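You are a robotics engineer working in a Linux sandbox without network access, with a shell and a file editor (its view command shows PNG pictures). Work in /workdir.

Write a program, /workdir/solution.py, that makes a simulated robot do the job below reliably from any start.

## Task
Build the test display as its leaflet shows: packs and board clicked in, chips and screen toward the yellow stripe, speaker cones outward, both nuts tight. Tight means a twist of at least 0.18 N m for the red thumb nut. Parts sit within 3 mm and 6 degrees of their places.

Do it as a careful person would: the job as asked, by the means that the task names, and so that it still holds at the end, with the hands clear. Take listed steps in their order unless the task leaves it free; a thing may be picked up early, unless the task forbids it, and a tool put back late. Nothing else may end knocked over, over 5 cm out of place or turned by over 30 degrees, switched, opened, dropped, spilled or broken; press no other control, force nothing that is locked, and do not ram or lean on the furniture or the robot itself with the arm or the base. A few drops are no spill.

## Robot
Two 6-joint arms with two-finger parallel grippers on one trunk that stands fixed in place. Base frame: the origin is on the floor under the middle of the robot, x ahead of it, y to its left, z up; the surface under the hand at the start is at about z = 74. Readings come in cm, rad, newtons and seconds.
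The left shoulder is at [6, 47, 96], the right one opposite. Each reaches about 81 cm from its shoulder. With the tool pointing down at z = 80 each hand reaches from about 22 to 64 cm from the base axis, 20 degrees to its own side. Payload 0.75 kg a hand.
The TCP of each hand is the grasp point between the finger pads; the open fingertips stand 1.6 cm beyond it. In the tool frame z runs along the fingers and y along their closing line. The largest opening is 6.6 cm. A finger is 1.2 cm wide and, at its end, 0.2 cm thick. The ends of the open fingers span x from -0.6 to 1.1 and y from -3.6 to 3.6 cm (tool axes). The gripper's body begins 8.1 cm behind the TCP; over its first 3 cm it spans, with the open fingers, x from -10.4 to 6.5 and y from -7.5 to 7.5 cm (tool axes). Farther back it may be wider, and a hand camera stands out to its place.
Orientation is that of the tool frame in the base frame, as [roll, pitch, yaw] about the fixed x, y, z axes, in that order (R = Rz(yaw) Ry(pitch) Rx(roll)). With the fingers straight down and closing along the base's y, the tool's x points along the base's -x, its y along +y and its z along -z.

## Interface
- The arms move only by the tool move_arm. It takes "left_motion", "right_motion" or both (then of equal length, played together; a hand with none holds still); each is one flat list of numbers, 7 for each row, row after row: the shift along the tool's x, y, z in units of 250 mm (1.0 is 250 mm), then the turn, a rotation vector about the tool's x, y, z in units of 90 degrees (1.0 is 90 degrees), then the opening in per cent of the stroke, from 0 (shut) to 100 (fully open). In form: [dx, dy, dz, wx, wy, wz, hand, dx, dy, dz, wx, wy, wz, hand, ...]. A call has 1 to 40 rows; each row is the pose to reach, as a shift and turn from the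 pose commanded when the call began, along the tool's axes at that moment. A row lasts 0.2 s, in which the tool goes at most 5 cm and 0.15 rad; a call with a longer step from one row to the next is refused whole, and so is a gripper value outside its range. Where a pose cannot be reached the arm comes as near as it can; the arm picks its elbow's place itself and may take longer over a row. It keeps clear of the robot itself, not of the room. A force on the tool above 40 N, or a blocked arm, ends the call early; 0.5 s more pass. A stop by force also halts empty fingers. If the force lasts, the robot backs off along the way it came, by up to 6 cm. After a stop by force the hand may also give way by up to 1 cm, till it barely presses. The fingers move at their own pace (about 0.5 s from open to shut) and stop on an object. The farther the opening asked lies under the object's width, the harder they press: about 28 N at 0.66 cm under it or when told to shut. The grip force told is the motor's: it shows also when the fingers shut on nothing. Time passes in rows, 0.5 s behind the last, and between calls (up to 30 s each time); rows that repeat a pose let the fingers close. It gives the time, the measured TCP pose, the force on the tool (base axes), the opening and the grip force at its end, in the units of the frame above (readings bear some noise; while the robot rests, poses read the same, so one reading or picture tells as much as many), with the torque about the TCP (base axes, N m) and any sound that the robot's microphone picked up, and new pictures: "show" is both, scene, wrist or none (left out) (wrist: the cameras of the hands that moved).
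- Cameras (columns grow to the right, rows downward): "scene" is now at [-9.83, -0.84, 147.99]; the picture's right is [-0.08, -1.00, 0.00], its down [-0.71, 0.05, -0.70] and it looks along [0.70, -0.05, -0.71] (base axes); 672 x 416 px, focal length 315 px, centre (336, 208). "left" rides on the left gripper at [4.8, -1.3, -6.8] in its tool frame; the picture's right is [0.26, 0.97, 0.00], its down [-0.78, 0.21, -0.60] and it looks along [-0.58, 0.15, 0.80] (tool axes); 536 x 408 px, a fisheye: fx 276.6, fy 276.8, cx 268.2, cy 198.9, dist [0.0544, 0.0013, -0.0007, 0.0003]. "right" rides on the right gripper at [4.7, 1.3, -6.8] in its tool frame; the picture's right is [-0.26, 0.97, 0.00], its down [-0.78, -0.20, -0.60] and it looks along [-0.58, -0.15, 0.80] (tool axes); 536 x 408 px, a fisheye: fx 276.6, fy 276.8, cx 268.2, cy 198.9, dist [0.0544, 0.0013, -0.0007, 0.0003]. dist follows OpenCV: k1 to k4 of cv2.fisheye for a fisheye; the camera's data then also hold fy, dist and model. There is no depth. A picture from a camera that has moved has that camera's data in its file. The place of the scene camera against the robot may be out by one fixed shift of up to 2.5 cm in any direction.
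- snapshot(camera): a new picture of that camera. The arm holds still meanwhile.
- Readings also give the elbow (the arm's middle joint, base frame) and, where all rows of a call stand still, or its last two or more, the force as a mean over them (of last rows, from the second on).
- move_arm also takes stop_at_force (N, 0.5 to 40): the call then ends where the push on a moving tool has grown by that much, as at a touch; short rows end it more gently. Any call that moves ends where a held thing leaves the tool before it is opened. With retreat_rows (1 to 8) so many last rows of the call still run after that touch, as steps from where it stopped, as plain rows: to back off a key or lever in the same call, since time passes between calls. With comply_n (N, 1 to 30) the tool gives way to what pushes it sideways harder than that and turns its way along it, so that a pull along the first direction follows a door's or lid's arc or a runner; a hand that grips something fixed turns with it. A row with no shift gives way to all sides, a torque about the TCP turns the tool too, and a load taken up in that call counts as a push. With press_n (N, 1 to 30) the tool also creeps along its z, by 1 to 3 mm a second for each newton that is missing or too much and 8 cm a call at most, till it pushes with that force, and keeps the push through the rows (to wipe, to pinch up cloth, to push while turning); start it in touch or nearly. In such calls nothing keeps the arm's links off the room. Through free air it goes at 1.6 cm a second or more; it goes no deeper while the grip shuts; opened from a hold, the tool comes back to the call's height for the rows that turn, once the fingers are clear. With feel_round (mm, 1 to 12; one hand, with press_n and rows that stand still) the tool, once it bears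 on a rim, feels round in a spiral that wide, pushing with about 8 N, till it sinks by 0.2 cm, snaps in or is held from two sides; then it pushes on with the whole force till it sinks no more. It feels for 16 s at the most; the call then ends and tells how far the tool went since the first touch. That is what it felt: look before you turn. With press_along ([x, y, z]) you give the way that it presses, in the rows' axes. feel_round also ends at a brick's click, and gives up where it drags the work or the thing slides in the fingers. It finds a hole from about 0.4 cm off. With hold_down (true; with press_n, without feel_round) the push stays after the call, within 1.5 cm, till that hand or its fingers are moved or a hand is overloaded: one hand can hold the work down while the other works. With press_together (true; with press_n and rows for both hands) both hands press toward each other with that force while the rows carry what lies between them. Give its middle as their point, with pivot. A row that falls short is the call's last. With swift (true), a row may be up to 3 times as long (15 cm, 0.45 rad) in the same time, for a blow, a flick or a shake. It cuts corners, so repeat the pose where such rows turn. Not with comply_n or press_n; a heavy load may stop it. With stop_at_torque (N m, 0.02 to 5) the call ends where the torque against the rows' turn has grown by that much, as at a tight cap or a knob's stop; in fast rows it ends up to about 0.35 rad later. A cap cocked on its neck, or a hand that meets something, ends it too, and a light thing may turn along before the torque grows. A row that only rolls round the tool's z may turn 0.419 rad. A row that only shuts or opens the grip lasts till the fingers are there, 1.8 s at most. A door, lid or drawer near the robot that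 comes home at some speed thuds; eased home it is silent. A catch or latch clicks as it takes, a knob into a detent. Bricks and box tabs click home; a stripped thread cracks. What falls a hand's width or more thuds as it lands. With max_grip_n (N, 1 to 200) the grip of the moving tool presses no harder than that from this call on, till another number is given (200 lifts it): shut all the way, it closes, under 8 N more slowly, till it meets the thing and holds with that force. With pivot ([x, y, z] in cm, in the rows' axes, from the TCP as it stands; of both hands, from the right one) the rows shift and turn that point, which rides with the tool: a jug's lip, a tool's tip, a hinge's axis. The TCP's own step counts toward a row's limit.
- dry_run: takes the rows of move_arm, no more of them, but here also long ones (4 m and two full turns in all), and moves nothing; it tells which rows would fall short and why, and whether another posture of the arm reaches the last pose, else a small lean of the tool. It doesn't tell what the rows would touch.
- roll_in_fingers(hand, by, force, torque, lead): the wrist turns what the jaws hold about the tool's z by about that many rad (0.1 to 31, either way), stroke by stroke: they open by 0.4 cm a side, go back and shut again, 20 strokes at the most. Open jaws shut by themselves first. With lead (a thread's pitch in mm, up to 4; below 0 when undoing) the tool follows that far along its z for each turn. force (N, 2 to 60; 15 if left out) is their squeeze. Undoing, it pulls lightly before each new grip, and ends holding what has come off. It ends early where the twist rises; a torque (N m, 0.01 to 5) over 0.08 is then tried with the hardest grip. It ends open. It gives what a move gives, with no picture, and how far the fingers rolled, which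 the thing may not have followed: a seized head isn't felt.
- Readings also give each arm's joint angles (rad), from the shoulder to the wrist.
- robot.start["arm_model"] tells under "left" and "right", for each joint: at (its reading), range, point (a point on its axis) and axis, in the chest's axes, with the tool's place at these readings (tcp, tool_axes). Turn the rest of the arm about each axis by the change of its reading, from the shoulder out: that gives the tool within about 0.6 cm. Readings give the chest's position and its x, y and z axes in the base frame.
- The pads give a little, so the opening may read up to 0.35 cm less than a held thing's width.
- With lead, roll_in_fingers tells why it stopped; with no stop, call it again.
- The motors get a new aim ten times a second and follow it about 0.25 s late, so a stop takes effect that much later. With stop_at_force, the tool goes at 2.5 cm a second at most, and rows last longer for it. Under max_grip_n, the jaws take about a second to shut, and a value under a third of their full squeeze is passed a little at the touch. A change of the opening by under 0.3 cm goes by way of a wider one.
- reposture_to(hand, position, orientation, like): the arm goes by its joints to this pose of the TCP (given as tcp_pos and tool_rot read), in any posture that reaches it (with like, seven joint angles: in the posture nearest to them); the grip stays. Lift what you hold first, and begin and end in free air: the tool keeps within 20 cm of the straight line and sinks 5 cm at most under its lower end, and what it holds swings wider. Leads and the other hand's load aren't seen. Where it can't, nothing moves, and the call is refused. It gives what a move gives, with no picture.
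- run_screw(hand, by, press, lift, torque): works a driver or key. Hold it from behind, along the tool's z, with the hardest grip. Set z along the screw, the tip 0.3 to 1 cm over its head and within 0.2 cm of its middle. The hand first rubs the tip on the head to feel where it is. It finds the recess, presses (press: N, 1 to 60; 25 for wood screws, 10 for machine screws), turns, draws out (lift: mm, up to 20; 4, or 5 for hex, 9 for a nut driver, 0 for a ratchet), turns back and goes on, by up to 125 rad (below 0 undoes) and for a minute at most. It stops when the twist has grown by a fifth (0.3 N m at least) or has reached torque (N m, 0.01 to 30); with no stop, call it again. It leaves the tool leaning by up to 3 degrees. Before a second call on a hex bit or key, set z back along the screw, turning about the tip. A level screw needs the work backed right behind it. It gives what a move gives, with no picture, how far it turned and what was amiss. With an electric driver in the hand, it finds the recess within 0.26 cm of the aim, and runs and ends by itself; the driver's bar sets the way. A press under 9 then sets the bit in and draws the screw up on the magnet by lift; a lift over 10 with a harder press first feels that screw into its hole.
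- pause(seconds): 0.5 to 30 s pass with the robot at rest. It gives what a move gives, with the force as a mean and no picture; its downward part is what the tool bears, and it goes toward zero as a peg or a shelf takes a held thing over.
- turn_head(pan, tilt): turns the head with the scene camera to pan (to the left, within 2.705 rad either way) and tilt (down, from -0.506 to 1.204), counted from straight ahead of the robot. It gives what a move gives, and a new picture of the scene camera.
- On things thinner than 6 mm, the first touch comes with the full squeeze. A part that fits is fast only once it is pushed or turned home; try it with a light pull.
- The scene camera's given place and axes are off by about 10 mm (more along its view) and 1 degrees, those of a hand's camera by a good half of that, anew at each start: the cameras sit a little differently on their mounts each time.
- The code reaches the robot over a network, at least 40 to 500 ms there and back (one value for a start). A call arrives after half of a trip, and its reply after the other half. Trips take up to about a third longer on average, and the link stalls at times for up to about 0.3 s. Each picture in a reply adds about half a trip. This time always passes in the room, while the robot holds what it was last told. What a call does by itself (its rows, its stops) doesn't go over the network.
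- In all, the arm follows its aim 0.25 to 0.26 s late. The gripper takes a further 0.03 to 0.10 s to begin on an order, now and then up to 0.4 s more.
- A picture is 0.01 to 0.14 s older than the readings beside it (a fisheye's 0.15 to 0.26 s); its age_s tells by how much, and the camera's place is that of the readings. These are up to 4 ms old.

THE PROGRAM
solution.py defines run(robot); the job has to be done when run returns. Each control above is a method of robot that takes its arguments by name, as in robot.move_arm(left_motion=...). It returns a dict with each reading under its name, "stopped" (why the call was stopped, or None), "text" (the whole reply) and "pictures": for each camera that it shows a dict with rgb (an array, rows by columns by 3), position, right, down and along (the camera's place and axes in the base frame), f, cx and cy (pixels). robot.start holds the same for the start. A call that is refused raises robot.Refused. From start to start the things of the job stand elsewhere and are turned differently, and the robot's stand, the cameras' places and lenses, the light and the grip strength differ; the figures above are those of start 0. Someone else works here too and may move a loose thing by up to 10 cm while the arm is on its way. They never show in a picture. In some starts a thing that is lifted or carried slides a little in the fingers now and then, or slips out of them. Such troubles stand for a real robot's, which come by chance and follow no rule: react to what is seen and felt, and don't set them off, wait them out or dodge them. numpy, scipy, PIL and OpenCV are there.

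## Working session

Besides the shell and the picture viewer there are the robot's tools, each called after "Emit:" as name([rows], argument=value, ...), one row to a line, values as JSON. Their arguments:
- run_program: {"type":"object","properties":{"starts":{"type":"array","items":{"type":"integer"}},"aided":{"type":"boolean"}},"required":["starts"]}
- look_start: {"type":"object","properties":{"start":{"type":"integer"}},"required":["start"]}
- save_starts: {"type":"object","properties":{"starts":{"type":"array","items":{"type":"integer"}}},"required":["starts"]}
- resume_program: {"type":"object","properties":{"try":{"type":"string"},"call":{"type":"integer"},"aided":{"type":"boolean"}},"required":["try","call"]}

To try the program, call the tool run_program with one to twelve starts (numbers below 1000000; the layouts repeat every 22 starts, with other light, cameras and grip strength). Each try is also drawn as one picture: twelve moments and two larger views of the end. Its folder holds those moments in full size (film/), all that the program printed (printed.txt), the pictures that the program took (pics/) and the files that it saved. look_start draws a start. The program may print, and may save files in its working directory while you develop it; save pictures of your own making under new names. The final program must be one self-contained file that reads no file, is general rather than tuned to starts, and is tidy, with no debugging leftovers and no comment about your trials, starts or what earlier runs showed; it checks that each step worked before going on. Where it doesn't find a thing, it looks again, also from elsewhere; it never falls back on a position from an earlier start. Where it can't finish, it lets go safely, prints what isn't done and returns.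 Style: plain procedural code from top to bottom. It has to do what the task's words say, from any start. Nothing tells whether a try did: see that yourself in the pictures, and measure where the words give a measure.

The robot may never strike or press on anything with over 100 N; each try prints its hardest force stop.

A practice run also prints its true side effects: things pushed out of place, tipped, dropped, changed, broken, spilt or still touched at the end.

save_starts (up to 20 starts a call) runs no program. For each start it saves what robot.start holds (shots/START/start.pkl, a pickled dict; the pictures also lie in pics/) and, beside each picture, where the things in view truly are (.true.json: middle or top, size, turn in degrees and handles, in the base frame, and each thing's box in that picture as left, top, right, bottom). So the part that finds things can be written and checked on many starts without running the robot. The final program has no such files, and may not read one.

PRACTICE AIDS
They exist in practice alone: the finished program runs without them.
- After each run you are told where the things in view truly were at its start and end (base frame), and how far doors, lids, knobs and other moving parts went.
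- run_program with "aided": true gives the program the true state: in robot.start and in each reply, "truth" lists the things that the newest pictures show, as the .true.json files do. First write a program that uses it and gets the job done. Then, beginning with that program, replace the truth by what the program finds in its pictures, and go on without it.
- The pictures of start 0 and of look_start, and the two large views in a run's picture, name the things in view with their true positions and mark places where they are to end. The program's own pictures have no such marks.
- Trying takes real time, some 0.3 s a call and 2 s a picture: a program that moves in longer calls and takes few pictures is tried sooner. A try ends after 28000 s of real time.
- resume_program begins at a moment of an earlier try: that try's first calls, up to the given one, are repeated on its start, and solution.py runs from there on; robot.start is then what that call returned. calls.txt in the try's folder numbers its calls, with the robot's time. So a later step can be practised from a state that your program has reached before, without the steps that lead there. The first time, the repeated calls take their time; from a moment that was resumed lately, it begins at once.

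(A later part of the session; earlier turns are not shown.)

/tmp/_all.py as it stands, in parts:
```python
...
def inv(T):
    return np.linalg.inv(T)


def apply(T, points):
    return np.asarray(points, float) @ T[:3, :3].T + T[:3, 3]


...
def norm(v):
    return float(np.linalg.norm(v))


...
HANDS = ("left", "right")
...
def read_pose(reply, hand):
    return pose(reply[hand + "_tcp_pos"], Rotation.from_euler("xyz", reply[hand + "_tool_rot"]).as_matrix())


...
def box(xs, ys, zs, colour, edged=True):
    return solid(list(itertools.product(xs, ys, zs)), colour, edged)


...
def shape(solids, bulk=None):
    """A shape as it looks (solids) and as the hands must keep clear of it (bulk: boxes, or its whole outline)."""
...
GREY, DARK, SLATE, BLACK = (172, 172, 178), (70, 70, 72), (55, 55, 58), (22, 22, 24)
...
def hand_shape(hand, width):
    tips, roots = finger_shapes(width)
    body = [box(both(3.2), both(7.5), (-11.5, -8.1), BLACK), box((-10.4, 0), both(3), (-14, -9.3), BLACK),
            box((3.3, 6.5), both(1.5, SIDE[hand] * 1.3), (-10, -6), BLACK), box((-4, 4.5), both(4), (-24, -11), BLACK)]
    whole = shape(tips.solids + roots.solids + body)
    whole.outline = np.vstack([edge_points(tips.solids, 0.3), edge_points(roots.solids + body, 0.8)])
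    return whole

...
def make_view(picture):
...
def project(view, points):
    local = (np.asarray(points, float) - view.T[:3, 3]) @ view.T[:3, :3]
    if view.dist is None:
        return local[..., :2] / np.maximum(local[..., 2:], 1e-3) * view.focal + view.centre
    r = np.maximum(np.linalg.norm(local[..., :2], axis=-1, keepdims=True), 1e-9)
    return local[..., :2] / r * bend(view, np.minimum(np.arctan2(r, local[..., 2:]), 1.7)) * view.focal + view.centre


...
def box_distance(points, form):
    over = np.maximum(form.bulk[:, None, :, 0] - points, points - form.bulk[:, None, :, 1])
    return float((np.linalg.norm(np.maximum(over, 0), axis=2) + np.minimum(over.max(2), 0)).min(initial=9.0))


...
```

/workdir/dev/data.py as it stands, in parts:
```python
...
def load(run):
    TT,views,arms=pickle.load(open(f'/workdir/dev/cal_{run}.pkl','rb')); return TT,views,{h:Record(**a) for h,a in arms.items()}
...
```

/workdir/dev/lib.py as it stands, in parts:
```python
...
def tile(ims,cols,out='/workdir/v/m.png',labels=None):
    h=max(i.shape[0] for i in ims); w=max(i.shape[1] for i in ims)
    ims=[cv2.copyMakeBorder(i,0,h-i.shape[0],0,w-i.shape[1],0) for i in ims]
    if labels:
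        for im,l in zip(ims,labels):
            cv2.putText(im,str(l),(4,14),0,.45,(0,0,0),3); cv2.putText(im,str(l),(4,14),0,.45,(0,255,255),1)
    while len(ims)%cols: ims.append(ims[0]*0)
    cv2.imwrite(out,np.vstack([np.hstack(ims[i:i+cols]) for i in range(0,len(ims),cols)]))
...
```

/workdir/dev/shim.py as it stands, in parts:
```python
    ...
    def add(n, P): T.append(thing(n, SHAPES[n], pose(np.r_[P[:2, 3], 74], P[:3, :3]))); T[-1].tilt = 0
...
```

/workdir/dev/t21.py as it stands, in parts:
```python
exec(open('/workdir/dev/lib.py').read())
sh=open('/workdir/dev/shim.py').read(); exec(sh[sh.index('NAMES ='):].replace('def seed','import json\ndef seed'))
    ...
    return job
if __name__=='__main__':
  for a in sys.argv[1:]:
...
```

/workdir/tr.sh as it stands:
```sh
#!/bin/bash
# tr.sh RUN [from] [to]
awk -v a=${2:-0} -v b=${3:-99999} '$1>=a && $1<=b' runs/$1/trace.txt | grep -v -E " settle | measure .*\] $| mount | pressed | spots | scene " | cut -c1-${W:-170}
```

```bash
cd /workdir; awk '$1>=36 && $1<=130' runs/012_start25/trace.txt | grep -v "settle" | cut -c1-190 | head -70; grep -E "TROUBLE|MOVE|gripped|set down|RELEASED|thud" runs/012_start25/trace.txt | cut -c1-150 | tail -32
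```

```text
36 84s loose pack 0.55 88.81 [37.1 -22.7 75.5] 92.14 -172.28
36 84s loose pack 0.30 66.74 [44.3 -33.3 77.7] 7.77 -2.16
36 84s loose nut 1.04 23.61 [36.8 -26.1 75.3] 10.41 16.14
36 84s loose nut 0.95 23.62 [37.0 -33.2 75.2] 5.13 89.83
44 110s loose pack 0.39 45.51 [46.3 -33.1 78.0] 42.85 -178.36
44 110s SURVEY True [('base', '[41.2 -9.60 79.8]', 0, 0), ('rack', '[46.1 13.2 74.7]', 1, 0), ('tray', '[46.2 -29.9 74.5]', 1, 0), ('lid', '[53.7 -9.98 76.7]', -6, 0), ('pack', '[37.1 -22.7 
44 110s CHECKPOINT surveyed real 173 cpu 27 rss ['189456']
44 110s plan pack 9.37 [('right', -35, 3.8, 0.3, 0.0), ('right', 0, 2.0, 0.0, 0)]
44 110s MOVE left pack pack right -35 False
46 117s measure pack right 0.25 158 [-6.84 1.60 0.04 -0.16 5.18 -0.91] UNSEEN
48 120s measure pack right 0.11 179 [-3.96 2.90 1.11 2.38 -1.09 -0.47] UNSEEN
48 120s TROUBLE the pack is not where it was
49 122s FIND AGAIN pack
57 137s loose pack 0.34 69.37 [44.1 -33.0 77.7] 6.59 1.51
57 137s plan pack 4.11 [('right', 0, 2.0, 0.0, 0)]
57 137s MOVE left pack pack right 0 True
59 144s measure pack right 0.78 178 [-0.96 -2.01 -0.91 -0.58 -1.60 -0.23] 
61 149s measure pack right 0.60 148 [0.28 -0.00 0.03 0.01 -0.20 -0.56] 
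65 156s gripped 1.95 [0.39 0.09 0.47 -0.01 0.12 0.04]
66 157s lifted 1.95
71 168s measure base left 0.78 643 [-0.46 -1.07 -0.91 -0.13 -0.07 -0.13] 
71 168s measure base right 0.68 853 [-0.59 -0.87 0.93 -0.28 0.18 0.07] 
71 168s measure pack left 0.74 91 [-0.32 -1.03 1.35 -0.01 0.27 -0.03] 
71 168s hover 0 [1.95 -1.47 0.93] grip [0.74 0.04 -1.44 -0.05 0.14 0.01]
72 170s hovering [-1.87 -1.87 4.25] [4.76 -9.06 0.14] 1.95
73 172s touched [-2.62 -3.07 -1.15] [5.03 -9.07 0.03] 1.95
74 175s drawn [-1.02 -2.11 -2.86] [4.96 -8.70 -0.52] 1.95
75 178s upright [-0.65 -0.35 0.41] [0.18 -0.26 0.00] 1.95
76 181s sunk [-1.44 -1.36 0.08] [0.40 -0.09 -0.39] 1.95
76 181s ATTEMPT pack 0 False
80 184s measure base left 0.77 629 [0.28 -0.17 -0.43 -0.05 -0.08 -0.01] 
80 184s measure base right 0.68 842 [-0.38 -0.88 -0.21 -0.20 0.23 -0.00] 
80 184s measure pack left 0.78 90 [0.17 -0.52 -0.89 0.53 0.03 0.04] 
80 184s hover 0 [-0.52 0.00 -0.21] grip [0.32 0.01 0.66 -0.01 -0.33 0.00]
80 184s hovering [-1.72 -2.53 4.71] [5.12 -8.82 -0.01] 1.95
81 187s touched [-2.74 -3.98 -0.30] [5.44 -9.30 -0.00] 1.95
82 190s drawn [-0.88 1.12 -4.08] [4.53 -8.90 0.16] 1.95
83 192s upright [-0.69 1.28 -3.40] [0.15 -0.18 0.13] 1.95
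84 196s sunk [-0.81 1.15 -3.32] [0.02 -0.12 -0.14] 1.95
85 197s heard: snap
85 197s pressed 8.00 [0.58 -1.38 0.71] [0.03 -0.12 0.08] 1.95 [-4.9, -6.4, 8.2] True
86 199s ATTEMPT pack 1 True
89 203s measure base left 0.78 624 [-0.30 -0.35 -0.35 -0.04 -0.02 -0.09] 
89 203s measure pack left 0.80 105 [1.46 -5.43 -0.96 -1.53 -0.21 -0.11] 
90 203s measure base right 0.66 911 [0.58 -0.21 0.19 -0.00 0.01 -0.06] 
90 203s measure pack right 0.81 132 [-1.49 1.84 0.50 0.13 0.28 -0.03] 
90 203s RELEASED True [-0.09 -0.68 0.67 -0.52 -0.23 0.14] base [41.3 -9.49] -0.10
90 203s CHECKPOINT left pack real 316 cpu 33 rss ['189456']
90 203s plan pack 18.85 [('right', -90, 3.8, 1.0, 0.0), ('right', -50, 3.8, 0.3, 0.0), ('right', 0, 2.0, 0.0, 0)]
90 203s plan nut -6.61 [('right', 7, 2.6, 0.0, 0.0)]
90 203s MOVE right pack nut right 7 False
93 214s measure nut right 0.70 56 [1.07 0.11 -0.18 -0.11 -0.57 0.03] 
95 221s measure nut right 0.71 71 [-0.10 1.81 0.70 -0.11 1.39 -0.03] 
99 228s gripped 2.48 [0.57 0.90 0.24 -0.30 0.22 0.52]
100 229s lifted 2.48
106 251s measure base left 0.81 782 [-1.32 -0.22 1.33 0.04 0.05 -0.04] 
106 251s measure base right 0.84 299 [-0.03 0.26 0.41 -0.28 0.12 0.11] 
106 251s measure nut left 0.74 29 [-0.77 -0.01 0.20 -0.06 -0.41 -0.01] 
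106 251s measure nut right 0.61 120 [-1.38 0.20 -1.54 0.19 -0.06 -0.02] 
106 251s hover 0 [0.55 -2.38 -1.18] grip [-1.39 -0.04 0.89 0.00 0.62 -0.00]
108 255s set down [-0.51 0.77 0.12] [0.12 -0.21 0.29]
111 258s measure base left 0.80 786 [-0.63 -0.27 0.58 0.08 0.07 -0.07] 
111 258s measure nut left 0.79 41 [0.78 0.21 -0.56 0.15 0.07 0.05] 
112 258s measure base right 0.77 419 [0.09 0.43 -0.42 -0.00 0.14 0.04] 
112 258s measure nut right 0.70 93 [0.45 0.15 -0.72 -0.06 0.49 0.03] 
112 258s RELEASED True [1.15 0.37 -0.76 0.07 0.22 0.15] base [41.3 -9.53] -0.25
112 258s plan pack 18.84 [('right', -90, 3.8, 1.0, 0.0), ('right', -50, 3.8, 0.3, 0.0), ('right', 0, 2.0, 0.0, 0)]
112 258s MOVE right pack pack right -90 False
115 274s measure pack right 0.83 205 [0.11 -0.41 -1.31 -1.71 5.05 -0.82] 
117 277s measure pack right 0.79 335 [0.15 -0.69 -0.67 -1.78 -0.60 -0.94] 
44 110s MOVE left pack pack right -35 False
48 120s TROUBLE the pack is not where it was
57 137s MOVE left pack pack right 0 True
65 156s gripped 1.95 [0.39 0.09 0.47 -0.01 0.12 0.04]
90 203s RELEASED True [-0.09 -0.68 0.67 -0.52 -0.23 0.14] base [41.3 -9.49] -0.10
90 203s MOVE right pack nut right 7 False
99 228s gripped 2.48 [0.57 0.90 0.24 -0.30 0.22 0.52]
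108 255s set down [-0.51 0.77 0.12] [0.12 -0.21 0.29]
112 258s RELEASED True [1.15 0.37 -0.76 0.07 0.22 0.15] base [41.3 -9.53] -0.25
112 258s MOVE right pack pack right -90 False
122 285s gripped 3.73 [0.71 -0.54 -0.03 0.07 -0.00 -0.44]
131 305s set down [0.66 1.81 1.67] [-0.31 0.30 0.03]
135 308s RELEASED True [-1.89 -1.81 -1.17 -0.31 0.05 -0.56] base [41.3 -9.48] -0.40
135 308s MOVE right pack pack right -50 False
151 335s gripped 0.00 [22.9 9.83 33.3 -1.99 -3.08 5.38]
151 335s TROUBLE the grip on the pack is amiss
161 355s MOVE right pack pack left 50 False
176 379s gripped 0.00 [-39.7 21.2 36.7 -6.21 4.47 25.9]
176 379s TROUBLE the grip on the pack is amiss
185 397s MOVE right pack pack left 50 False
200 422s gripped 0.00 [-40.4 21.7 37.9 -6.10 4.11 25.6]
200 422s TROUBLE the grip on the pack is amiss
209 439s MOVE right pack pack right -50 False
225 469s gripped 0.00 [26.0 12.7 32.8 -2.51 -2.03 8.48]
225 469s TROUBLE the grip on the pack is amiss
235 489s MOVE right pack pack right -50 False
251 519s gripped 0.00 [28.5 10.7 31.4 -2.08 -1.53 7.19]
251 519s TROUBLE the grip on the pack is amiss
```

```bash
cd /workdir; awk '$1>=135 && $1<=177' runs/012_start25/trace.txt | cut -c1-190 | head -50; grep -A14 "^#150 " runs/012_start25/log.txt | grep right | cut -c1-200;  grep "12[0-9] \|13[0-5] " runs/012_start25/trace.txt | grep -v measure | head -20 | cut -c1-120
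```

```text
135 308s measure base right 0.70 601 [0.58 0.64 0.02 0.14 -0.06 0.04] 
135 308s measure pack right 0.74 343 [-0.37 -1.90 -1.13 0.50 0.35 -0.76] 
135 308s RELEASED True [-1.89 -1.81 -1.17 -0.31 0.05 -0.56] base [41.3 -9.48] -0.40
135 308s plan pack 11.62 [('right', -50, 3.8, 0.3, 0.0), ('right', 0, 2.0, 0.0, 0)]
135 308s MOVE right pack pack right -50 False
138 319s measure pack right 0.79 206 [-0.43 -1.59 -3.56 -0.81 1.26 -0.17] 
140 324s measure pack right 0.78 350 [-0.43 -0.51 0.38 0.46 -0.09 -0.48] 
141 325s settle 0 [0.07 7.60 -19.2] [4.86 -3.07 -2.98]
142 326s settle 1 [0.08 7.71 -19.0] [4.90 -3.07 -2.94]
143 327s settle 2 [0.12 7.80 -18.9] [4.91 -3.19 -2.95]
144 328s settle 3 [0.22 7.90 -18.7] [4.91 -3.19 -2.95]
145 329s settle 4 [0.22 8.01 -18.5] [4.95 -3.18 -2.97]
146 330s settle 0 [0.21 7.93 -44.0] [5.00 -3.18 -2.99]
147 330s settle 1 [0.21 8.03 -43.9] [5.00 -3.18 -2.99]
148 331s settle 2 [0.31 8.03 -43.7] [5.00 -3.17 -2.99]
149 332s settle 3 [0.30 8.13 -43.6] [5.00 -3.17 -2.98]
150 333s settle 4 [0.29 8.02 -43.7] [5.00 -3.17 -3.10]
151 335s gripped 0.00 [22.9 9.83 33.3 -1.99 -3.08 5.38]
151 335s TROUBLE the grip on the pack is amiss
152 336s FIND AGAIN pack
161 355s loose pack 0.55 104.45 [30.4 2.19 75.0] 90.08 179.41
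161 355s plan pack 11.36 [('left', 50, 3.8, 0.3, 0.0), ('right', 0, 2.0, 0.0, 0)]
161 355s MOVE right pack pack left 50 False
163 363s measure pack left 0.74 235 [0.24 -0.91 -1.75 0.68 0.69 -0.26] 
165 368s measure pack left 0.77 338 [-0.76 0.34 -0.84 -0.61 0.92 -0.37] 
166 370s settle 0 [-4.47 -16.6 -27.2] [11.4 -4.79 -24.4]
167 371s settle 1 [-4.47 -16.6 -27.2] [11.4 -4.79 -24.4]
168 372s settle 2 [-4.47 -16.6 -27.3] [11.4 -4.79 -24.4]
169 372s settle 3 [-4.48 -16.6 -27.3] [11.4 -4.80 -24.4]
170 373s settle 4 [-4.48 -16.6 -27.3] [11.4 -4.80 -24.4]
171 374s settle 0 [-4.49 -16.7 -52.8] [11.4 -4.69 -24.4]
172 375s settle 1 [-4.49 -16.7 -52.9] [11.4 -4.69 -24.4]
173 376s settle 2 [-4.48 -16.6 -52.9] [11.3 -4.70 -24.3]
174 377s settle 3 [-4.48 -16.6 -52.9] [11.3 -4.70 -24.3]
175 378s settle 4 [-4.48 -16.6 -52.9] [11.3 -4.70 -24.3]
176 379s gripped 0.00 [-39.7 21.2 36.7 -6.21 4.47 25.9]
176 379s TROUBLE the grip on the pack is amiss
177 381s FIND AGAIN pack
right_tcp_pos: [27.24, 2.92, 80.67]
right_tool_rot: [-3.072, 0.649, -3.005]
right_ft_force: [-1.3, -1.5, 3.0]
right_torque: [-0.14, -0.01, -0.19]
right_gripper_width: 4.49
120 282s settle 0 [-1.49 -0.18 -1.27] [0.01 0.40 -0.07]
121 283s settle 1 [-0.74 -0.52 -0.24] [-0.20 0.09 0.05]
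122 285s gripped 3.73 [0.71 -0.54 -0.03 0.07 -0.00 -0.44]
123 286s lifted 3.73
126 299s settle 0 [-0.28 1.17 1.31] [0.25 -0.21 -0.19]
128 299s hover 0 [0.35 1.46 -0.94] grip [-0.09 0.00 -1.29 0.05 -1.47 -0.00]
128 299s settle 0 [-0.94 1.46 0.35] [0.36 1.19 -0.05]
129 301s settle 1 [-1.48 -0.67 -0.15] [-0.23 0.08 -0.21]
131 305s set down [0.66 1.81 1.67] [-0.31 0.30 0.03]
135 308s RELEASED True [-1.89 -1.81 -1.17 -0.31 0.05 -0.56] base [41.3 -9.48] -0.40
135 308s plan pack 11.62 [('right', -50, 3.8, 0.3, 0.0), ('right', 0, 2.0, 0.0, 0)]
135 308s MOVE right pack pack right -50 False
```

```bash
cd /workdir; cat > dev/t23.py <<'E'
exec(open('/workdir/dev/lib.py').read())
import re,ast
def replies(run):
    out={}
    for blk in open(f'/workdir/runs/{run}/log.txt').read().split('\n#'):
        n=int(blk.lstrip('#').split()[0]); d={}
        for l in blk.splitlines()[1:]:
            k,_,v=l.partition(': ')
            try: d[k]=ast.literal_eval(v)
            except Exception: d[k]=v
        out[n]=d
    return out
if __name__=='__main__':
  DECK=shape([box((-20,20),(-70,70),(70,83),DARK)])
  for run in ('012_start25','012_start36','012_start22','012_start23','012_start33'):
    R=replies(run); rows=[]
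    for n,r in R.items():
        for h in HANDS:
            if h+'_tcp_pos' in r:
                T=read_pose(r,h); P=apply(T,hand_shape(h,round(r[h+'_gripper_width'],1)).outline); 
                d=box_distance(P,DECK)
                if d<3: 
                    over=np.maximum(DECK.bulk[0,:,0]-P,P-DECK.bulk[0,:,1]); k=(np.linalg.norm(np.maximum(over,0),axis=1)+np.minimum(over.max(1),0)).argmin()
                    rows.append((n,h[0],round(d,1),apply(inv(T),P[k]).round(1).tolist()))
    seen=set()
    for r in rows:
        key=(r[1],round(r[2]*2))
        if key not in seen: seen.add(key); print(run,r)
  print({k:v for k,v in replies('012_start25')[141].items() if 'left' not in k})
E
python3 dev/t23.py
```

```text
012_start25 (103, 'l', 0.5, [0.9, -3.4, 1.6])
012_start25 (124, 'r', 2.2, [6.5, -0.2, -6.0])
012_start25 (126, 'r', 0.9, [6.5, 2.8, -6.0])
012_start25 (132, 'r', 0.7, [6.5, 2.8, -7.3])
012_start25 (137, 'r', 2.3, [0.9, 3.4, 1.6])
012_start25 (139, 'r', -1.5, [6.5, 2.8, -6.0])
012_start25 (164, 'l', 0.2, [-10.4, -3.0, -9.3])
012_start25 (177, 'l', 1.8, [-10.4, -3.0, -9.3])
012_start25 (226, 'r', -0.1, [6.5, 2.8, -6.0])
012_start36 (47, 'l', 0.5, [0.9, -3.4, 1.6])
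012_start36 (157, 'r', 0.5, [1.6, 3.5, -1.8])
012_start36 (159, 'r', -0.4, [2.4, 4.1, -3.1])
012_start36 (162, 'r', -0.8, [2.4, 4.1, -3.0])
012_start36 (166, 'r', -1.7, [2.8, 4.4, -3.7])
012_start36 (167, 'r', -2.0, [2.8, 4.8, -3.7])
012_start36 (168, 'r', 1.9, [1.1, 2.8, 0.5])
012_start36 (172, 'l', 2.0, [0.9, -3.4, 1.6])
012_start36 (174, 'l', 2.5, [0.9, -3.4, 1.6])
012_start36 (178, 'l', 1.0, [2.8, -3.5, -3.7])
012_start36 (181, 'r', 2.4, [0.9, 3.4, 1.6])
012_start36 (261, 'l', 1.5, [2.4, -3.2, -3.1])
012_start22 (49, 'r', 2.0, [0.9, 3.4, 1.6])
012_start22 (106, 'r', 1.7, [0.9, 3.4, 1.6])
012_start22 (286, 'l', 0.4, [0.9, -3.4, 1.6])
012_start22 (394, 'l', 2.3, [0.9, -3.4, 1.6])
012_start22 (409, 'r', 2.4, [0.9, 3.4, 1.6])
012_start22 (538, 'r', -1.1, [-10.4, 3.0, -11.6])
012_start22 (540, 'r', -1.9, [-10.4, 3.0, -12.4])
012_start22 (541, 'r', -3.0, [-10.4, 3.0, -14.0])
012_start22 (543, 'r', -2.4, [-10.4, 3.0, -13.2])
012_start22 (547, 'r', -1.3, [6.5, 2.8, -8.7])
012_start22 (558, 'r', 0.4, [6.5, 2.8, -6.0])
012_start22 (763, 'l', 2.2, [0.9, -3.4, 1.6])
012_start22 (863, 'r', 2.8, [0.9, 3.4, 1.6])
012_start23 (347, 'r', -3.1, [6.5, -0.2, -10.0])
012_start23 (380, 'r', -3.3, [6.5, -0.2, -10.0])
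012_start33 (46, 'l', 1.7, [0.9, -3.4, 1.6])
012_start33 (115, 'l', 1.8, [0.9, -3.4, 1.6])
012_start33 (444, 'r', -0.2, [6.5, 2.8, -6.0])
012_start33 (489, 'r', 2.2, [0.9, 3.4, 1.6])
{'clock': 325.2, 'right_tcp_pos': [27.26, 2.98, 80.81], 'right_tool_rot': [-3.075, 0.651, -3.009], 'right_ft_force': [-0.8, 0.8, 4.0], 'right_torque': [-0.2, 0.04, -0.23], 'right_gripper_width': 4.49, 'right_grip_force': 0.0, 'right_joint angles': [1.389, 0.784, 0.0, 1.363, -0.782, 1.005, 1.717], 'right_elbow': [10.61, -21.99, 113.0], 'right hand out of reach, approached as far as the arm can': "row 1 (row 1: the arm would meet the robot's body; short by 0.5 cm and 0.035 rad)", "right joints allow a turn about the tool's z of": [0.698, -0.524], 'chest position': [-0.0, 0.0, 96.02], 'chest axes': [[1.0, 0.0, 0.0], [0.0, 1.0, 0.0], [0.0, 0.0, 1.0]], 'head pan, tilt': [-0.002, 0.852]}
```

```bash
cd /workdir; grep -h "would meet" runs/012_*/log.txt | cut -c1-60,100-220 | sed 's/[0-9.]\+/N/g' | sort | uniq -c | sort -rn | head -5; cat > dev/t24.py <<'E'
__name__='x'
exec(open('/workdir/dev/t23.py').read())
for run in ('012_start25','012_start36','012_start22','012_start23','012_start33'):
    R=replies(run); last=None
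    for n,r in R.items():
        for k,v in r.items():
            if 'out of reach' in k:
                h=k.split()[0]
                if last is None or n-last>1: print(run,n,h,r[h+'_tcp_pos'],r[h+'_tool_rot'],r[h+'_joint angles'],v[:40],v[-70:])
                last=n
def show(*a): pass
ims=[]
for run,call in (('012_start36',471),('012_start36',476),('012_start36',160),('012_start36',174),('012_start36',176),('012_start25',105),('012_start25',138),('012_start25',163),('012_start36',169)):
    for f in sorted(glob.glob(f'/workdir/runs/{run}/fits/{call:04d}_*.pkl'))[-1:]:
        d=pickle.load(open(f,'rb')); v=make_view(pickle.load(open(d['pic'],'rb'))); v.T=d['T']
        im=(255*(v.rgb/255)**.6).astype(np.uint8)[...,::-1].copy()
        for (x,z),c in (((20,83),(0,255,0)),((17,83),(0,0,255)),((17,85),(255,0,0))):
            for p in project(v,[(x,y,z) for y in np.arange(-60,60,1.)]): cv2.circle(im,tuple(int(a) for a in np.clip(p,-9,999)),1,c,-1)
        ims.append(cv2.rotate(im,cv2.ROTATE_180)); print(call,v.T[:3,3])
tile(ims,3)
E
python3 dev/t24.py
```

```text
     86 right hand out of reach, approached as far as the arm can: rot's body; short by N cm and N rad)
     20 left hand out of reach, approached as far as the arm can: rot's body; short by N cm and N rad)
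      6 left hand out of reach, approached as far as the arm can: robot's body; short by N cm and N rad)
      4 right hand out of reach, approached as far as the arm can: robot's body; short by N cm and N rad)
012_start25 103 left [17.2, -7.61, 85.57] [3.032, 0.438, 2.224] [1.482, 0.63, 0.0, 1.395, -0.438, 0.848, 0.836] row 23 (row 23: the arm would meet the r 3: the arm would meet the robot's body; short by 1.3 cm and 0.017 rad)
012_start25 139 right [27.24, 2.99, 80.83] [-3.077, 0.649, -3.013] [1.389, 0.784, 0.0, 1.363, -0.778, 1.005, 1.717] row 18 (row 18: the arm would meet the r 8: the arm would meet the robot's body; short by 0.3 cm and 0.035 rad)
012_start25 141 right [27.26, 2.98, 80.81] [-3.075, 0.651, -3.009] [1.389, 0.784, 0.0, 1.363, -0.782, 1.005, 1.717] row 1 (row 1: the arm would meet the rob 1: the arm would meet the robot's body; short by 0.5 cm and 0.035 rad)
012_start25 164 left [28.5, 4.76, 80.91] [2.945, -0.519, 0.591] [1.302, 0.635, 0.0, 1.607, -0.681, 0.983, -0.89] row 21 (row 21: the arm would meet the r 1: the arm would meet the robot's body; short by 0.2 cm and 0.052 rad)
012_start25 166 left [28.51, 4.75, 80.94] [2.943, -0.522, 0.592] [1.302, 0.635, 0.0, 1.607, -0.684, 0.984, -0.887] row 1 (row 1: the arm would meet the rob 1: the arm would meet the robot's body; short by 0.5 cm and 0.087 rad)
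012_start25 188 left [28.41, 4.84, 81.02] [2.946, -0.527, 0.588] [1.306, 0.634, 0.0, 1.611, -0.688, 0.988, -0.887] row 21 (row 21: the arm would meet the r 1: the arm would meet the robot's body; short by 0.2 cm and 0.052 rad)
012_start25 190 left [28.41, 4.83, 81.01] [2.946, -0.527, 0.588] [1.306, 0.634, 0.0, 1.611, -0.688, 0.988, -0.887] row 1 (row 1: the arm would meet the rob  1: the arm would meet the robot's body; short by 0.5 cm and 0.07 rad)
012_start25 213 right [27.48, 2.77, 80.96] [-3.028, 0.662, -2.944] [1.389, 0.782, 0.0, 1.372, -0.801, 1.011, 1.681] row 22 (row 22: the arm would meet the r 2: the arm would meet the robot's body; short by 0.4 cm and 0.052 rad)
012_start25 215 right [27.48, 2.77, 80.95] [-3.026, 0.663, -2.941] [1.389, 0.782, 0.0, 1.372, -0.805, 1.011, 1.681] row 1 (row 1: the arm would meet the rob 1: the arm would meet the robot's body; short by 0.6 cm and 0.035 rad)
012_start25 239 right [27.65, 2.9, 80.94] [-3.04, 0.67, -2.963] [1.389, 0.787, 0.0, 1.365, -0.808, 1.011, 1.7] row 23 (row 23: the arm would meet the r 23: the arm would meet the robot's body; short by 0.4 cm and 0.07 rad)
012_start25 241 right [27.65, 2.89, 80.93] [-3.046, 0.672, -2.972] [1.389, 0.787, 0.0, 1.367, -0.812, 1.011, 1.709] row 1 (row 1: the arm would meet the rob 1: the arm would meet the robot's body; short by 0.6 cm and 0.035 rad)
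012_start36 47 left [19.53, 16.29, 85.56] [3.068, 0.45, 2.603] [1.379, 0.059, 0.0, 2.339, -0.707, 0.607, 1.417] row 15 (row 15: the arm would meet the r 5: the arm would meet the robot's body; short by 1.4 cm and 0.017 rad)
012_start36 90 left [19.52, 15.96, 85.69] [3.066, 0.454, 2.611] [1.386, 0.066, 0.0, 2.325, -0.707, 0.621, 1.429] row 15 (row 15: the arm would meet the r 5: the arm would meet the robot's body; short by 1.2 cm and 0.017 rad)
012_start36 468 left [8.72, 13.43, 85.73] [3.084, 0.45, 2.313] [1.712, 0.059, 0.0, 2.33, -0.695, 0.618, 1.442] row 18 (row 18: the arm would meet the r  18: the arm would meet the robot's body; short by 1.9 cm and 0.0 rad)
012_start23 349 right [27.5, -3.01, 82.94] [3.128, 1.255, 2.785] [1.499, 0.944, 0.0, 1.34, -1.157, 1.559, 2.328] row 1 (row 1: the arm would meet the rob w 1: the arm would meet the robot's body; short by 0.4 cm and 0.0 rad)
012_start23 356 right [27.52, -2.98, 82.91] [3.126, 1.253, 2.784] [1.499, 0.944, 0.0, 1.339, -1.157, 1.557, 2.328] row 1 (row 1: the arm would meet the rob w 1: the arm would meet the robot's body; short by 1.1 cm and 0.0 rad)
012_start23 362 right [27.53, -2.97, 82.88] [3.126, 1.253, 2.782] [1.497, 0.946, 0.0, 1.337, -1.157, 1.557, 2.328] row 1 (row 1: the arm would meet the rob w 1: the arm would meet the robot's body; short by 1.1 cm and 0.0 rad)
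012_start23 368 right [27.53, -2.96, 82.85] [3.126, 1.253, 2.782] [1.497, 0.946, 0.0, 1.337, -1.157, 1.557, 2.328] row 1 (row 1: the arm would meet the rob w 1: the arm would meet the robot's body; short by 1.1 cm and 0.0 rad)
012_start23 374 right [27.54, -2.96, 82.82] [3.126, 1.253, 2.782] [1.497, 0.948, 0.0, 1.337, -1.157, 1.557, 2.328] row 1 (row 1: the arm would meet the rob w 1: the arm would meet the robot's body; short by 1.1 cm and 0.0 rad)
012_start23 380 right [27.55, -2.97, 82.8] [3.126, 1.253, 2.784] [1.497, 0.948, 0.0, 1.335, -1.157, 1.557, 2.328] row 1 (row 1: the arm would meet the rob w 1: the arm would meet the robot's body; short by 1.1 cm and 0.0 rad)
012_start23 387 right [27.45, -3.19, 82.85] [3.136, 1.257, 2.792] [1.499, 0.944, 0.0, 1.346, -1.155, 1.56, 2.332] row 1 (row 1: the arm would meet the rob 1: the arm would meet the robot's body; short by 2.1 cm and 0.017 rad)
012_start23 391 right [27.43, -3.1, 83.35] [3.133, 1.257, 2.789] [1.501, 0.932, 0.0, 1.347, -1.157, 1.564, 2.325] row 1 (row 1: the arm would meet the rob w 1: the arm would meet the robot's body; short by 1.1 cm and 0.0 rad)
012_start33 444 right [22.42, 4.18, 87.35] [-3.079, 1.278, -3.035] [1.623, 0.855, 0.0, 1.363, -1.328, 1.405, 2.18] row 39 (row 39: the arm would meet the r  39: the arm would meet the robot's body; short by 2.4 cm and 0.0 rad)
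012_start33 447 right [22.43, 4.26, 87.35] [-3.078, 1.279, -3.033] [1.623, 0.857, 0.0, 1.36, -1.328, 1.405, 2.178] row 1 (row 1: the arm would meet the rob w 1: the arm would meet the robot's body; short by 0.4 cm and 0.0 rad)
012_start33 454 right [22.44, 4.33, 87.36] [-3.077, 1.279, -3.031] [1.623, 0.857, 0.0, 1.358, -1.33, 1.405, 2.176] row 1 (row 1: the arm would meet the rob 1: the arm would meet the robot's body; short by 3.0 cm and 0.017 rad)
012_start33 460 right [22.44, 4.36, 87.36] [-3.079, 1.279, -3.032] [1.623, 0.859, 0.0, 1.356, -1.33, 1.405, 2.176] row 1 (row 1: the arm would meet the rob 1: the arm would meet the robot's body; short by 2.9 cm and 0.017 rad)
012_start33 466 right [22.44, 4.38, 87.36] [-3.077, 1.279, -3.03] [1.623, 0.859, 0.0, 1.356, -1.33, 1.405, 2.176] row 1 (row 1: the arm would meet the rob 1: the arm would meet the robot's body; short by 3.0 cm and 0.017 rad)
012_start33 472 right [22.43, 4.37, 87.36] [-3.077, 1.279, -3.032] [1.623, 0.859, 0.0, 1.356, -1.33, 1.405, 2.176] row 1 (row 1: the arm would meet the rob 1: the arm would meet the robot's body; short by 3.0 cm and 0.017 rad)
012_start33 478 right [22.43, 4.39, 87.36] [-3.079, 1.279, -3.032] [1.623, 0.859, 0.0, 1.354, -1.33, 1.405, 2.176] row 1 (row 1: the arm would meet the rob 1: the arm would meet the robot's body; short by 3.0 cm and 0.017 rad)
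471 [ 4.75 17.67 89.42]
476 [ 6.35 26.78 89.73]
138 [23.69 -5.43 93.35]
163 [21.45  7.66 93.18]
169 [19.59 36.29 97.41]
```

View /workdir/v/m.png

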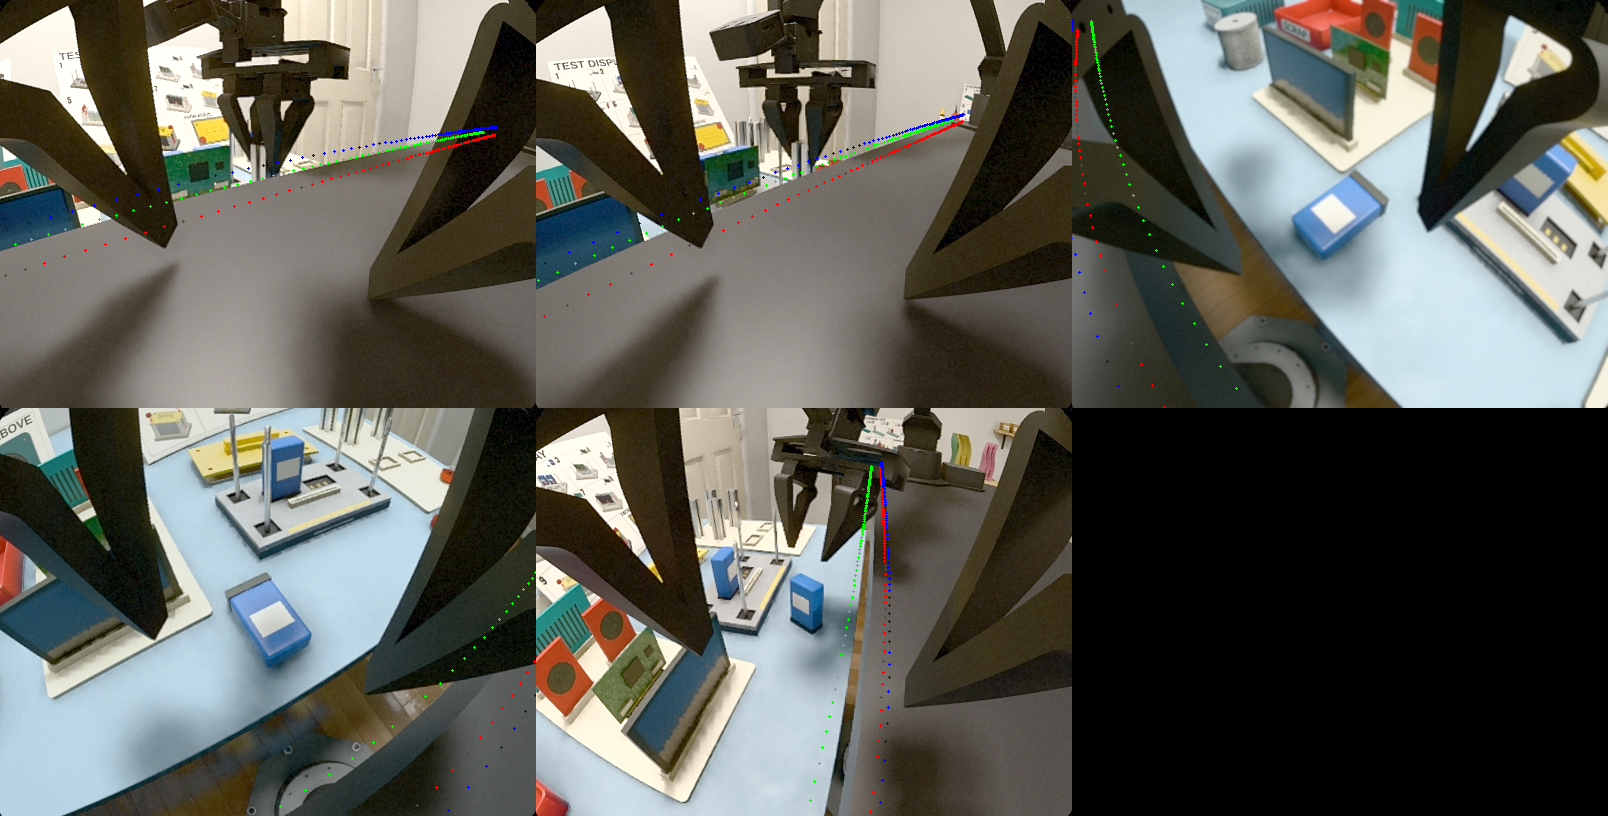

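```bash
cd /workdir; ./tr.sh 012_start22 852 965 | grep -v "hover " | cut -c1-120 | head -70; echo; grep -E "TROUBLE|MOVE|gripped|set down|RELEASED|thud|STOPP|plan " runs/012_start23/trace.txt | cut -c1-150 | head -40
```

```text
852 1575s RELEASED True [0.12 0.16 0.50 -0.25 -0.38 -0.17] base [40.6 10.7] -0.11
852 1575s CHECKPOINT right pack real 2551 cpu 83 rss ['191456']
852 1575s plan board 4.44 [('left', 0, 0.12, 0.0, 0)]
852 1575s MOVE driver board board left 0 True
860 1592s gripped 0.06 [-0.21 -1.12 0.82 0.29 -0.12 0.22]
861 1594s lifted 0.06
870 1610s hovering [-2.17 -2.36 6.91] [-4.03 -5.66 -0.07] 0.06
871 1612s touched [-3.93 -2.21 -0.30] [-4.17 -6.36 0.14] 0.06
872 1614s drawn [-2.15 -2.26 -0.70] [-3.85 -6.17 -0.23] 0.06
873 1617s upright [-2.01 -3.22 -0.53] [-0.85 -0.53 0.44] 0.06
874 1620s sunk [-2.74 -3.12 -0.66] [-0.68 -0.42 0.15] 0.06
874 1620s ATTEMPT board 0 False
878 1623s hovering [-1.55 -1.83 6.73] [-3.25 -5.62 -0.15] 0.06
879 1626s touched [-2.97 -2.98 0.27] [-4.07 -6.45 0.07] 0.06
880 1628s drawn [-0.55 -2.25 0.09] [-3.78 -5.93 0.20] 0.06
881 1631s upright [0.22 0.45 -4.95] [-0.11 -0.19 0.18] 0.06
882 1634s heard: snap
882 1634s sunk [-0.61 0.09 -5.90] [0.00 -0.13 0.17] 0.06
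887 1641s ATTEMPT board 1 False
888 1643s heard: pop
891 1644s hovering [-2.25 -3.02 5.90] [-3.99 -5.94 0.17] 0.06
892 1646s touched [-0.41 -2.98 -0.86] [-4.11 -6.07 -0.14] 0.06
893 1649s drawn [1.17 0.05 -3.43] [-3.82 -5.56 -0.11] 0.06
894 1652s upright [1.22 0.28 -4.43] [-0.30 0.18 0.17] 0.06
895 1655s heard: snap
895 1655s sunk [0.15 -0.18 -6.06] [-0.35 -0.05 0.17] 0.06
900 1662s ATTEMPT board 2 False
901 1664s heard: pop
905 1667s hovering [-2.27 -2.93 5.02] [-4.05 -5.76 0.05] 0.06
906 1668s touched [-2.83 -3.14 0.35] [-4.09 -6.44 0.15] 0.06
907 1671s drawn [-0.52 -2.78 -0.33] [-4.09 -5.88 0.07] 0.06
908 1674s upright [0.44 -0.17 -5.17] [-0.38 -0.09 0.18] 0.06
909 1677s heard: snap
909 1677s sunk [-0.22 0.17 -6.02] [-0.27 0.03 0.35] 0.06
914 1684s ATTEMPT board 3 False
915 1686s heard: pop
918 1687s hovering [-1.70 -3.02 5.89] [-4.17 -5.65 -0.21] 0.06
919 1690s touched [-3.02 -2.04 0.59] [-4.24 -6.34 0.41] 0.06
920 1692s drawn [-0.43 -2.07 -0.11] [-3.88 -6.05 -0.19] 0.06
921 1695s upright [0.84 -0.47 -4.30] [-0.21 -0.15 0.20] 0.06
922 1698s heard: snap
922 1698s sunk [-0.22 -0.10 -5.78] [-0.15 -0.10 0.20] 0.06
927 1705s ATTEMPT board 4 False
928 1707s heard: pop
931 1708s hovering [-2.25 -3.03 5.27] [-4.07 -5.68 -0.08] 0.06
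932 1710s touched [-2.85 -2.93 0.42] [-4.28 -6.26 0.14] 0.06
933 1713s drawn [-0.98 -2.45 0.11] [-4.01 -6.19 -0.16] 0.06
934 1716s upright [-1.36 -3.44 0.48] [-0.72 -0.36 0.46] 0.06
935 1719s sunk [-1.88 -3.52 0.01] [-0.88 -0.60 0.24] 0.06
935 1719s ATTEMPT board 5 False
936 1720s TROUBLE the board does not go in
942 1734s set down [4.70 -0.46 6.50] [-0.50 -0.72 0.18]
944 1738s FIND AGAIN board
946 1741s measure board left 0.25 161 [-24.7 2.77 -0.32 0.02 0.04 0.79] UNSEEN
948 1745s measure board left 0.22 126 [7.58 5.36 0.07 0.03 -0.01 -2.71] UNSEEN
950 1750s plan board 4.46 [('left', 0, 0.12, 0.0, 0)]
950 1750s MOVE driver board board left 0 True
952 1753s measure board left 0.24 218 [-17.2 -3.20 -0.54 -0.25 0.39 -0.31] UNSEEN
954 1755s measure board left 0.20 203 [-5.54 -1.97 -0.26 0.01 1.68 -0.19] UNSEEN
954 1755s TROUBLE the board is not where it was
955 1757s FIND AGAIN board
957 1759s measure board left 0.32 120 [-11.1 -2.42 -0.22 0.01 0.02 0.87] UNSEEN
959 1763s measure board left 0.00 0 [0.00 0.00 0.00 0.00 0.00 0.00] UNSEEN
961 1768s measure board left 0.33 113 [-3.38 6.31 -0.06 -0.01 0.00 -0.05] UNSEEN
965 1778s plan board 4.46 [('left', 0, 0.12, 0.0, 0)]
965 1778s MOVE driver board board left 0 True

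36 84s plan pack 4.94 [('right', 14, 2.0, 0.0, 0)]
36 84s plan pack 4.99 [('right', 14, 2.0, 0.0, 0)]
36 84s MOVE left pack pack right 14 True
44 110s gripped 1.92 [-0.72 -0.65 -0.15 0.28 0.12 0.02]
139 261s TROUBLE the pack does not go in
147 278s set down [1.47 1.15 4.76] [0.46 -0.26 -0.40]
157 297s plan pack 4.71 [('right', 14, 2.0, 0.0, 0)]
157 297s plan pack 4.66 [('right', 14, 2.0, 0.0, 0)]
157 297s MOVE left pack pack right 14 True
164 314s gripped 1.94 [1.37 0.26 -0.34 -0.12 0.13 0.06]
248 456s TROUBLE the pack does not go in
255 472s set down [1.02 1.36 4.90] [0.50 -0.14 -0.22]
265 490s plan pack 4.63 [('right', 14, 2.0, 0.0, 0)]
265 490s plan pack 15.07 [('right', 75, 3.8, 1.0, 0.0), ('right', 14, 2.0, 0.0, 0)]
265 490s MOVE left pack pack right 14 True
273 510s gripped 1.92 [0.03 -0.43 0.76 0.27 0.10 0.18]
331 609s RELEASED True [0.05 0.23 0.06 0.84 0.42 0.34] base [38.9 -2.05] 0.96
331 609s plan pack 14.57 [('right', 75, 3.8, 1.0, 0.0), ('right', 0, 2.0, 0.0, 0)]
331 609s MOVE right pack pack right 75 False
345 634s STOPPED stopped in row 3 (right hand): the force on the tool passed its limit at 40 N (the readings are from after the stop); the commanded p
345 634s gripped 3.73 [-0.57 -1.00 8.82 0.13 0.46 0.12]
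385 677s set down [-11.3 1.33 36.3] [0.94 0.59 0.25]
389 679s RELEASED False [0.01 -0.14 0.00 0.00 0.00 0.02] base [38.9 -2.04] 0.94
389 679s plan pack 4.03 [('right', 0, 2.0, 0.0, 0)]
389 679s MOVE right pack pack right 0 True
394 696s TROUBLE the pack is not where it was
```

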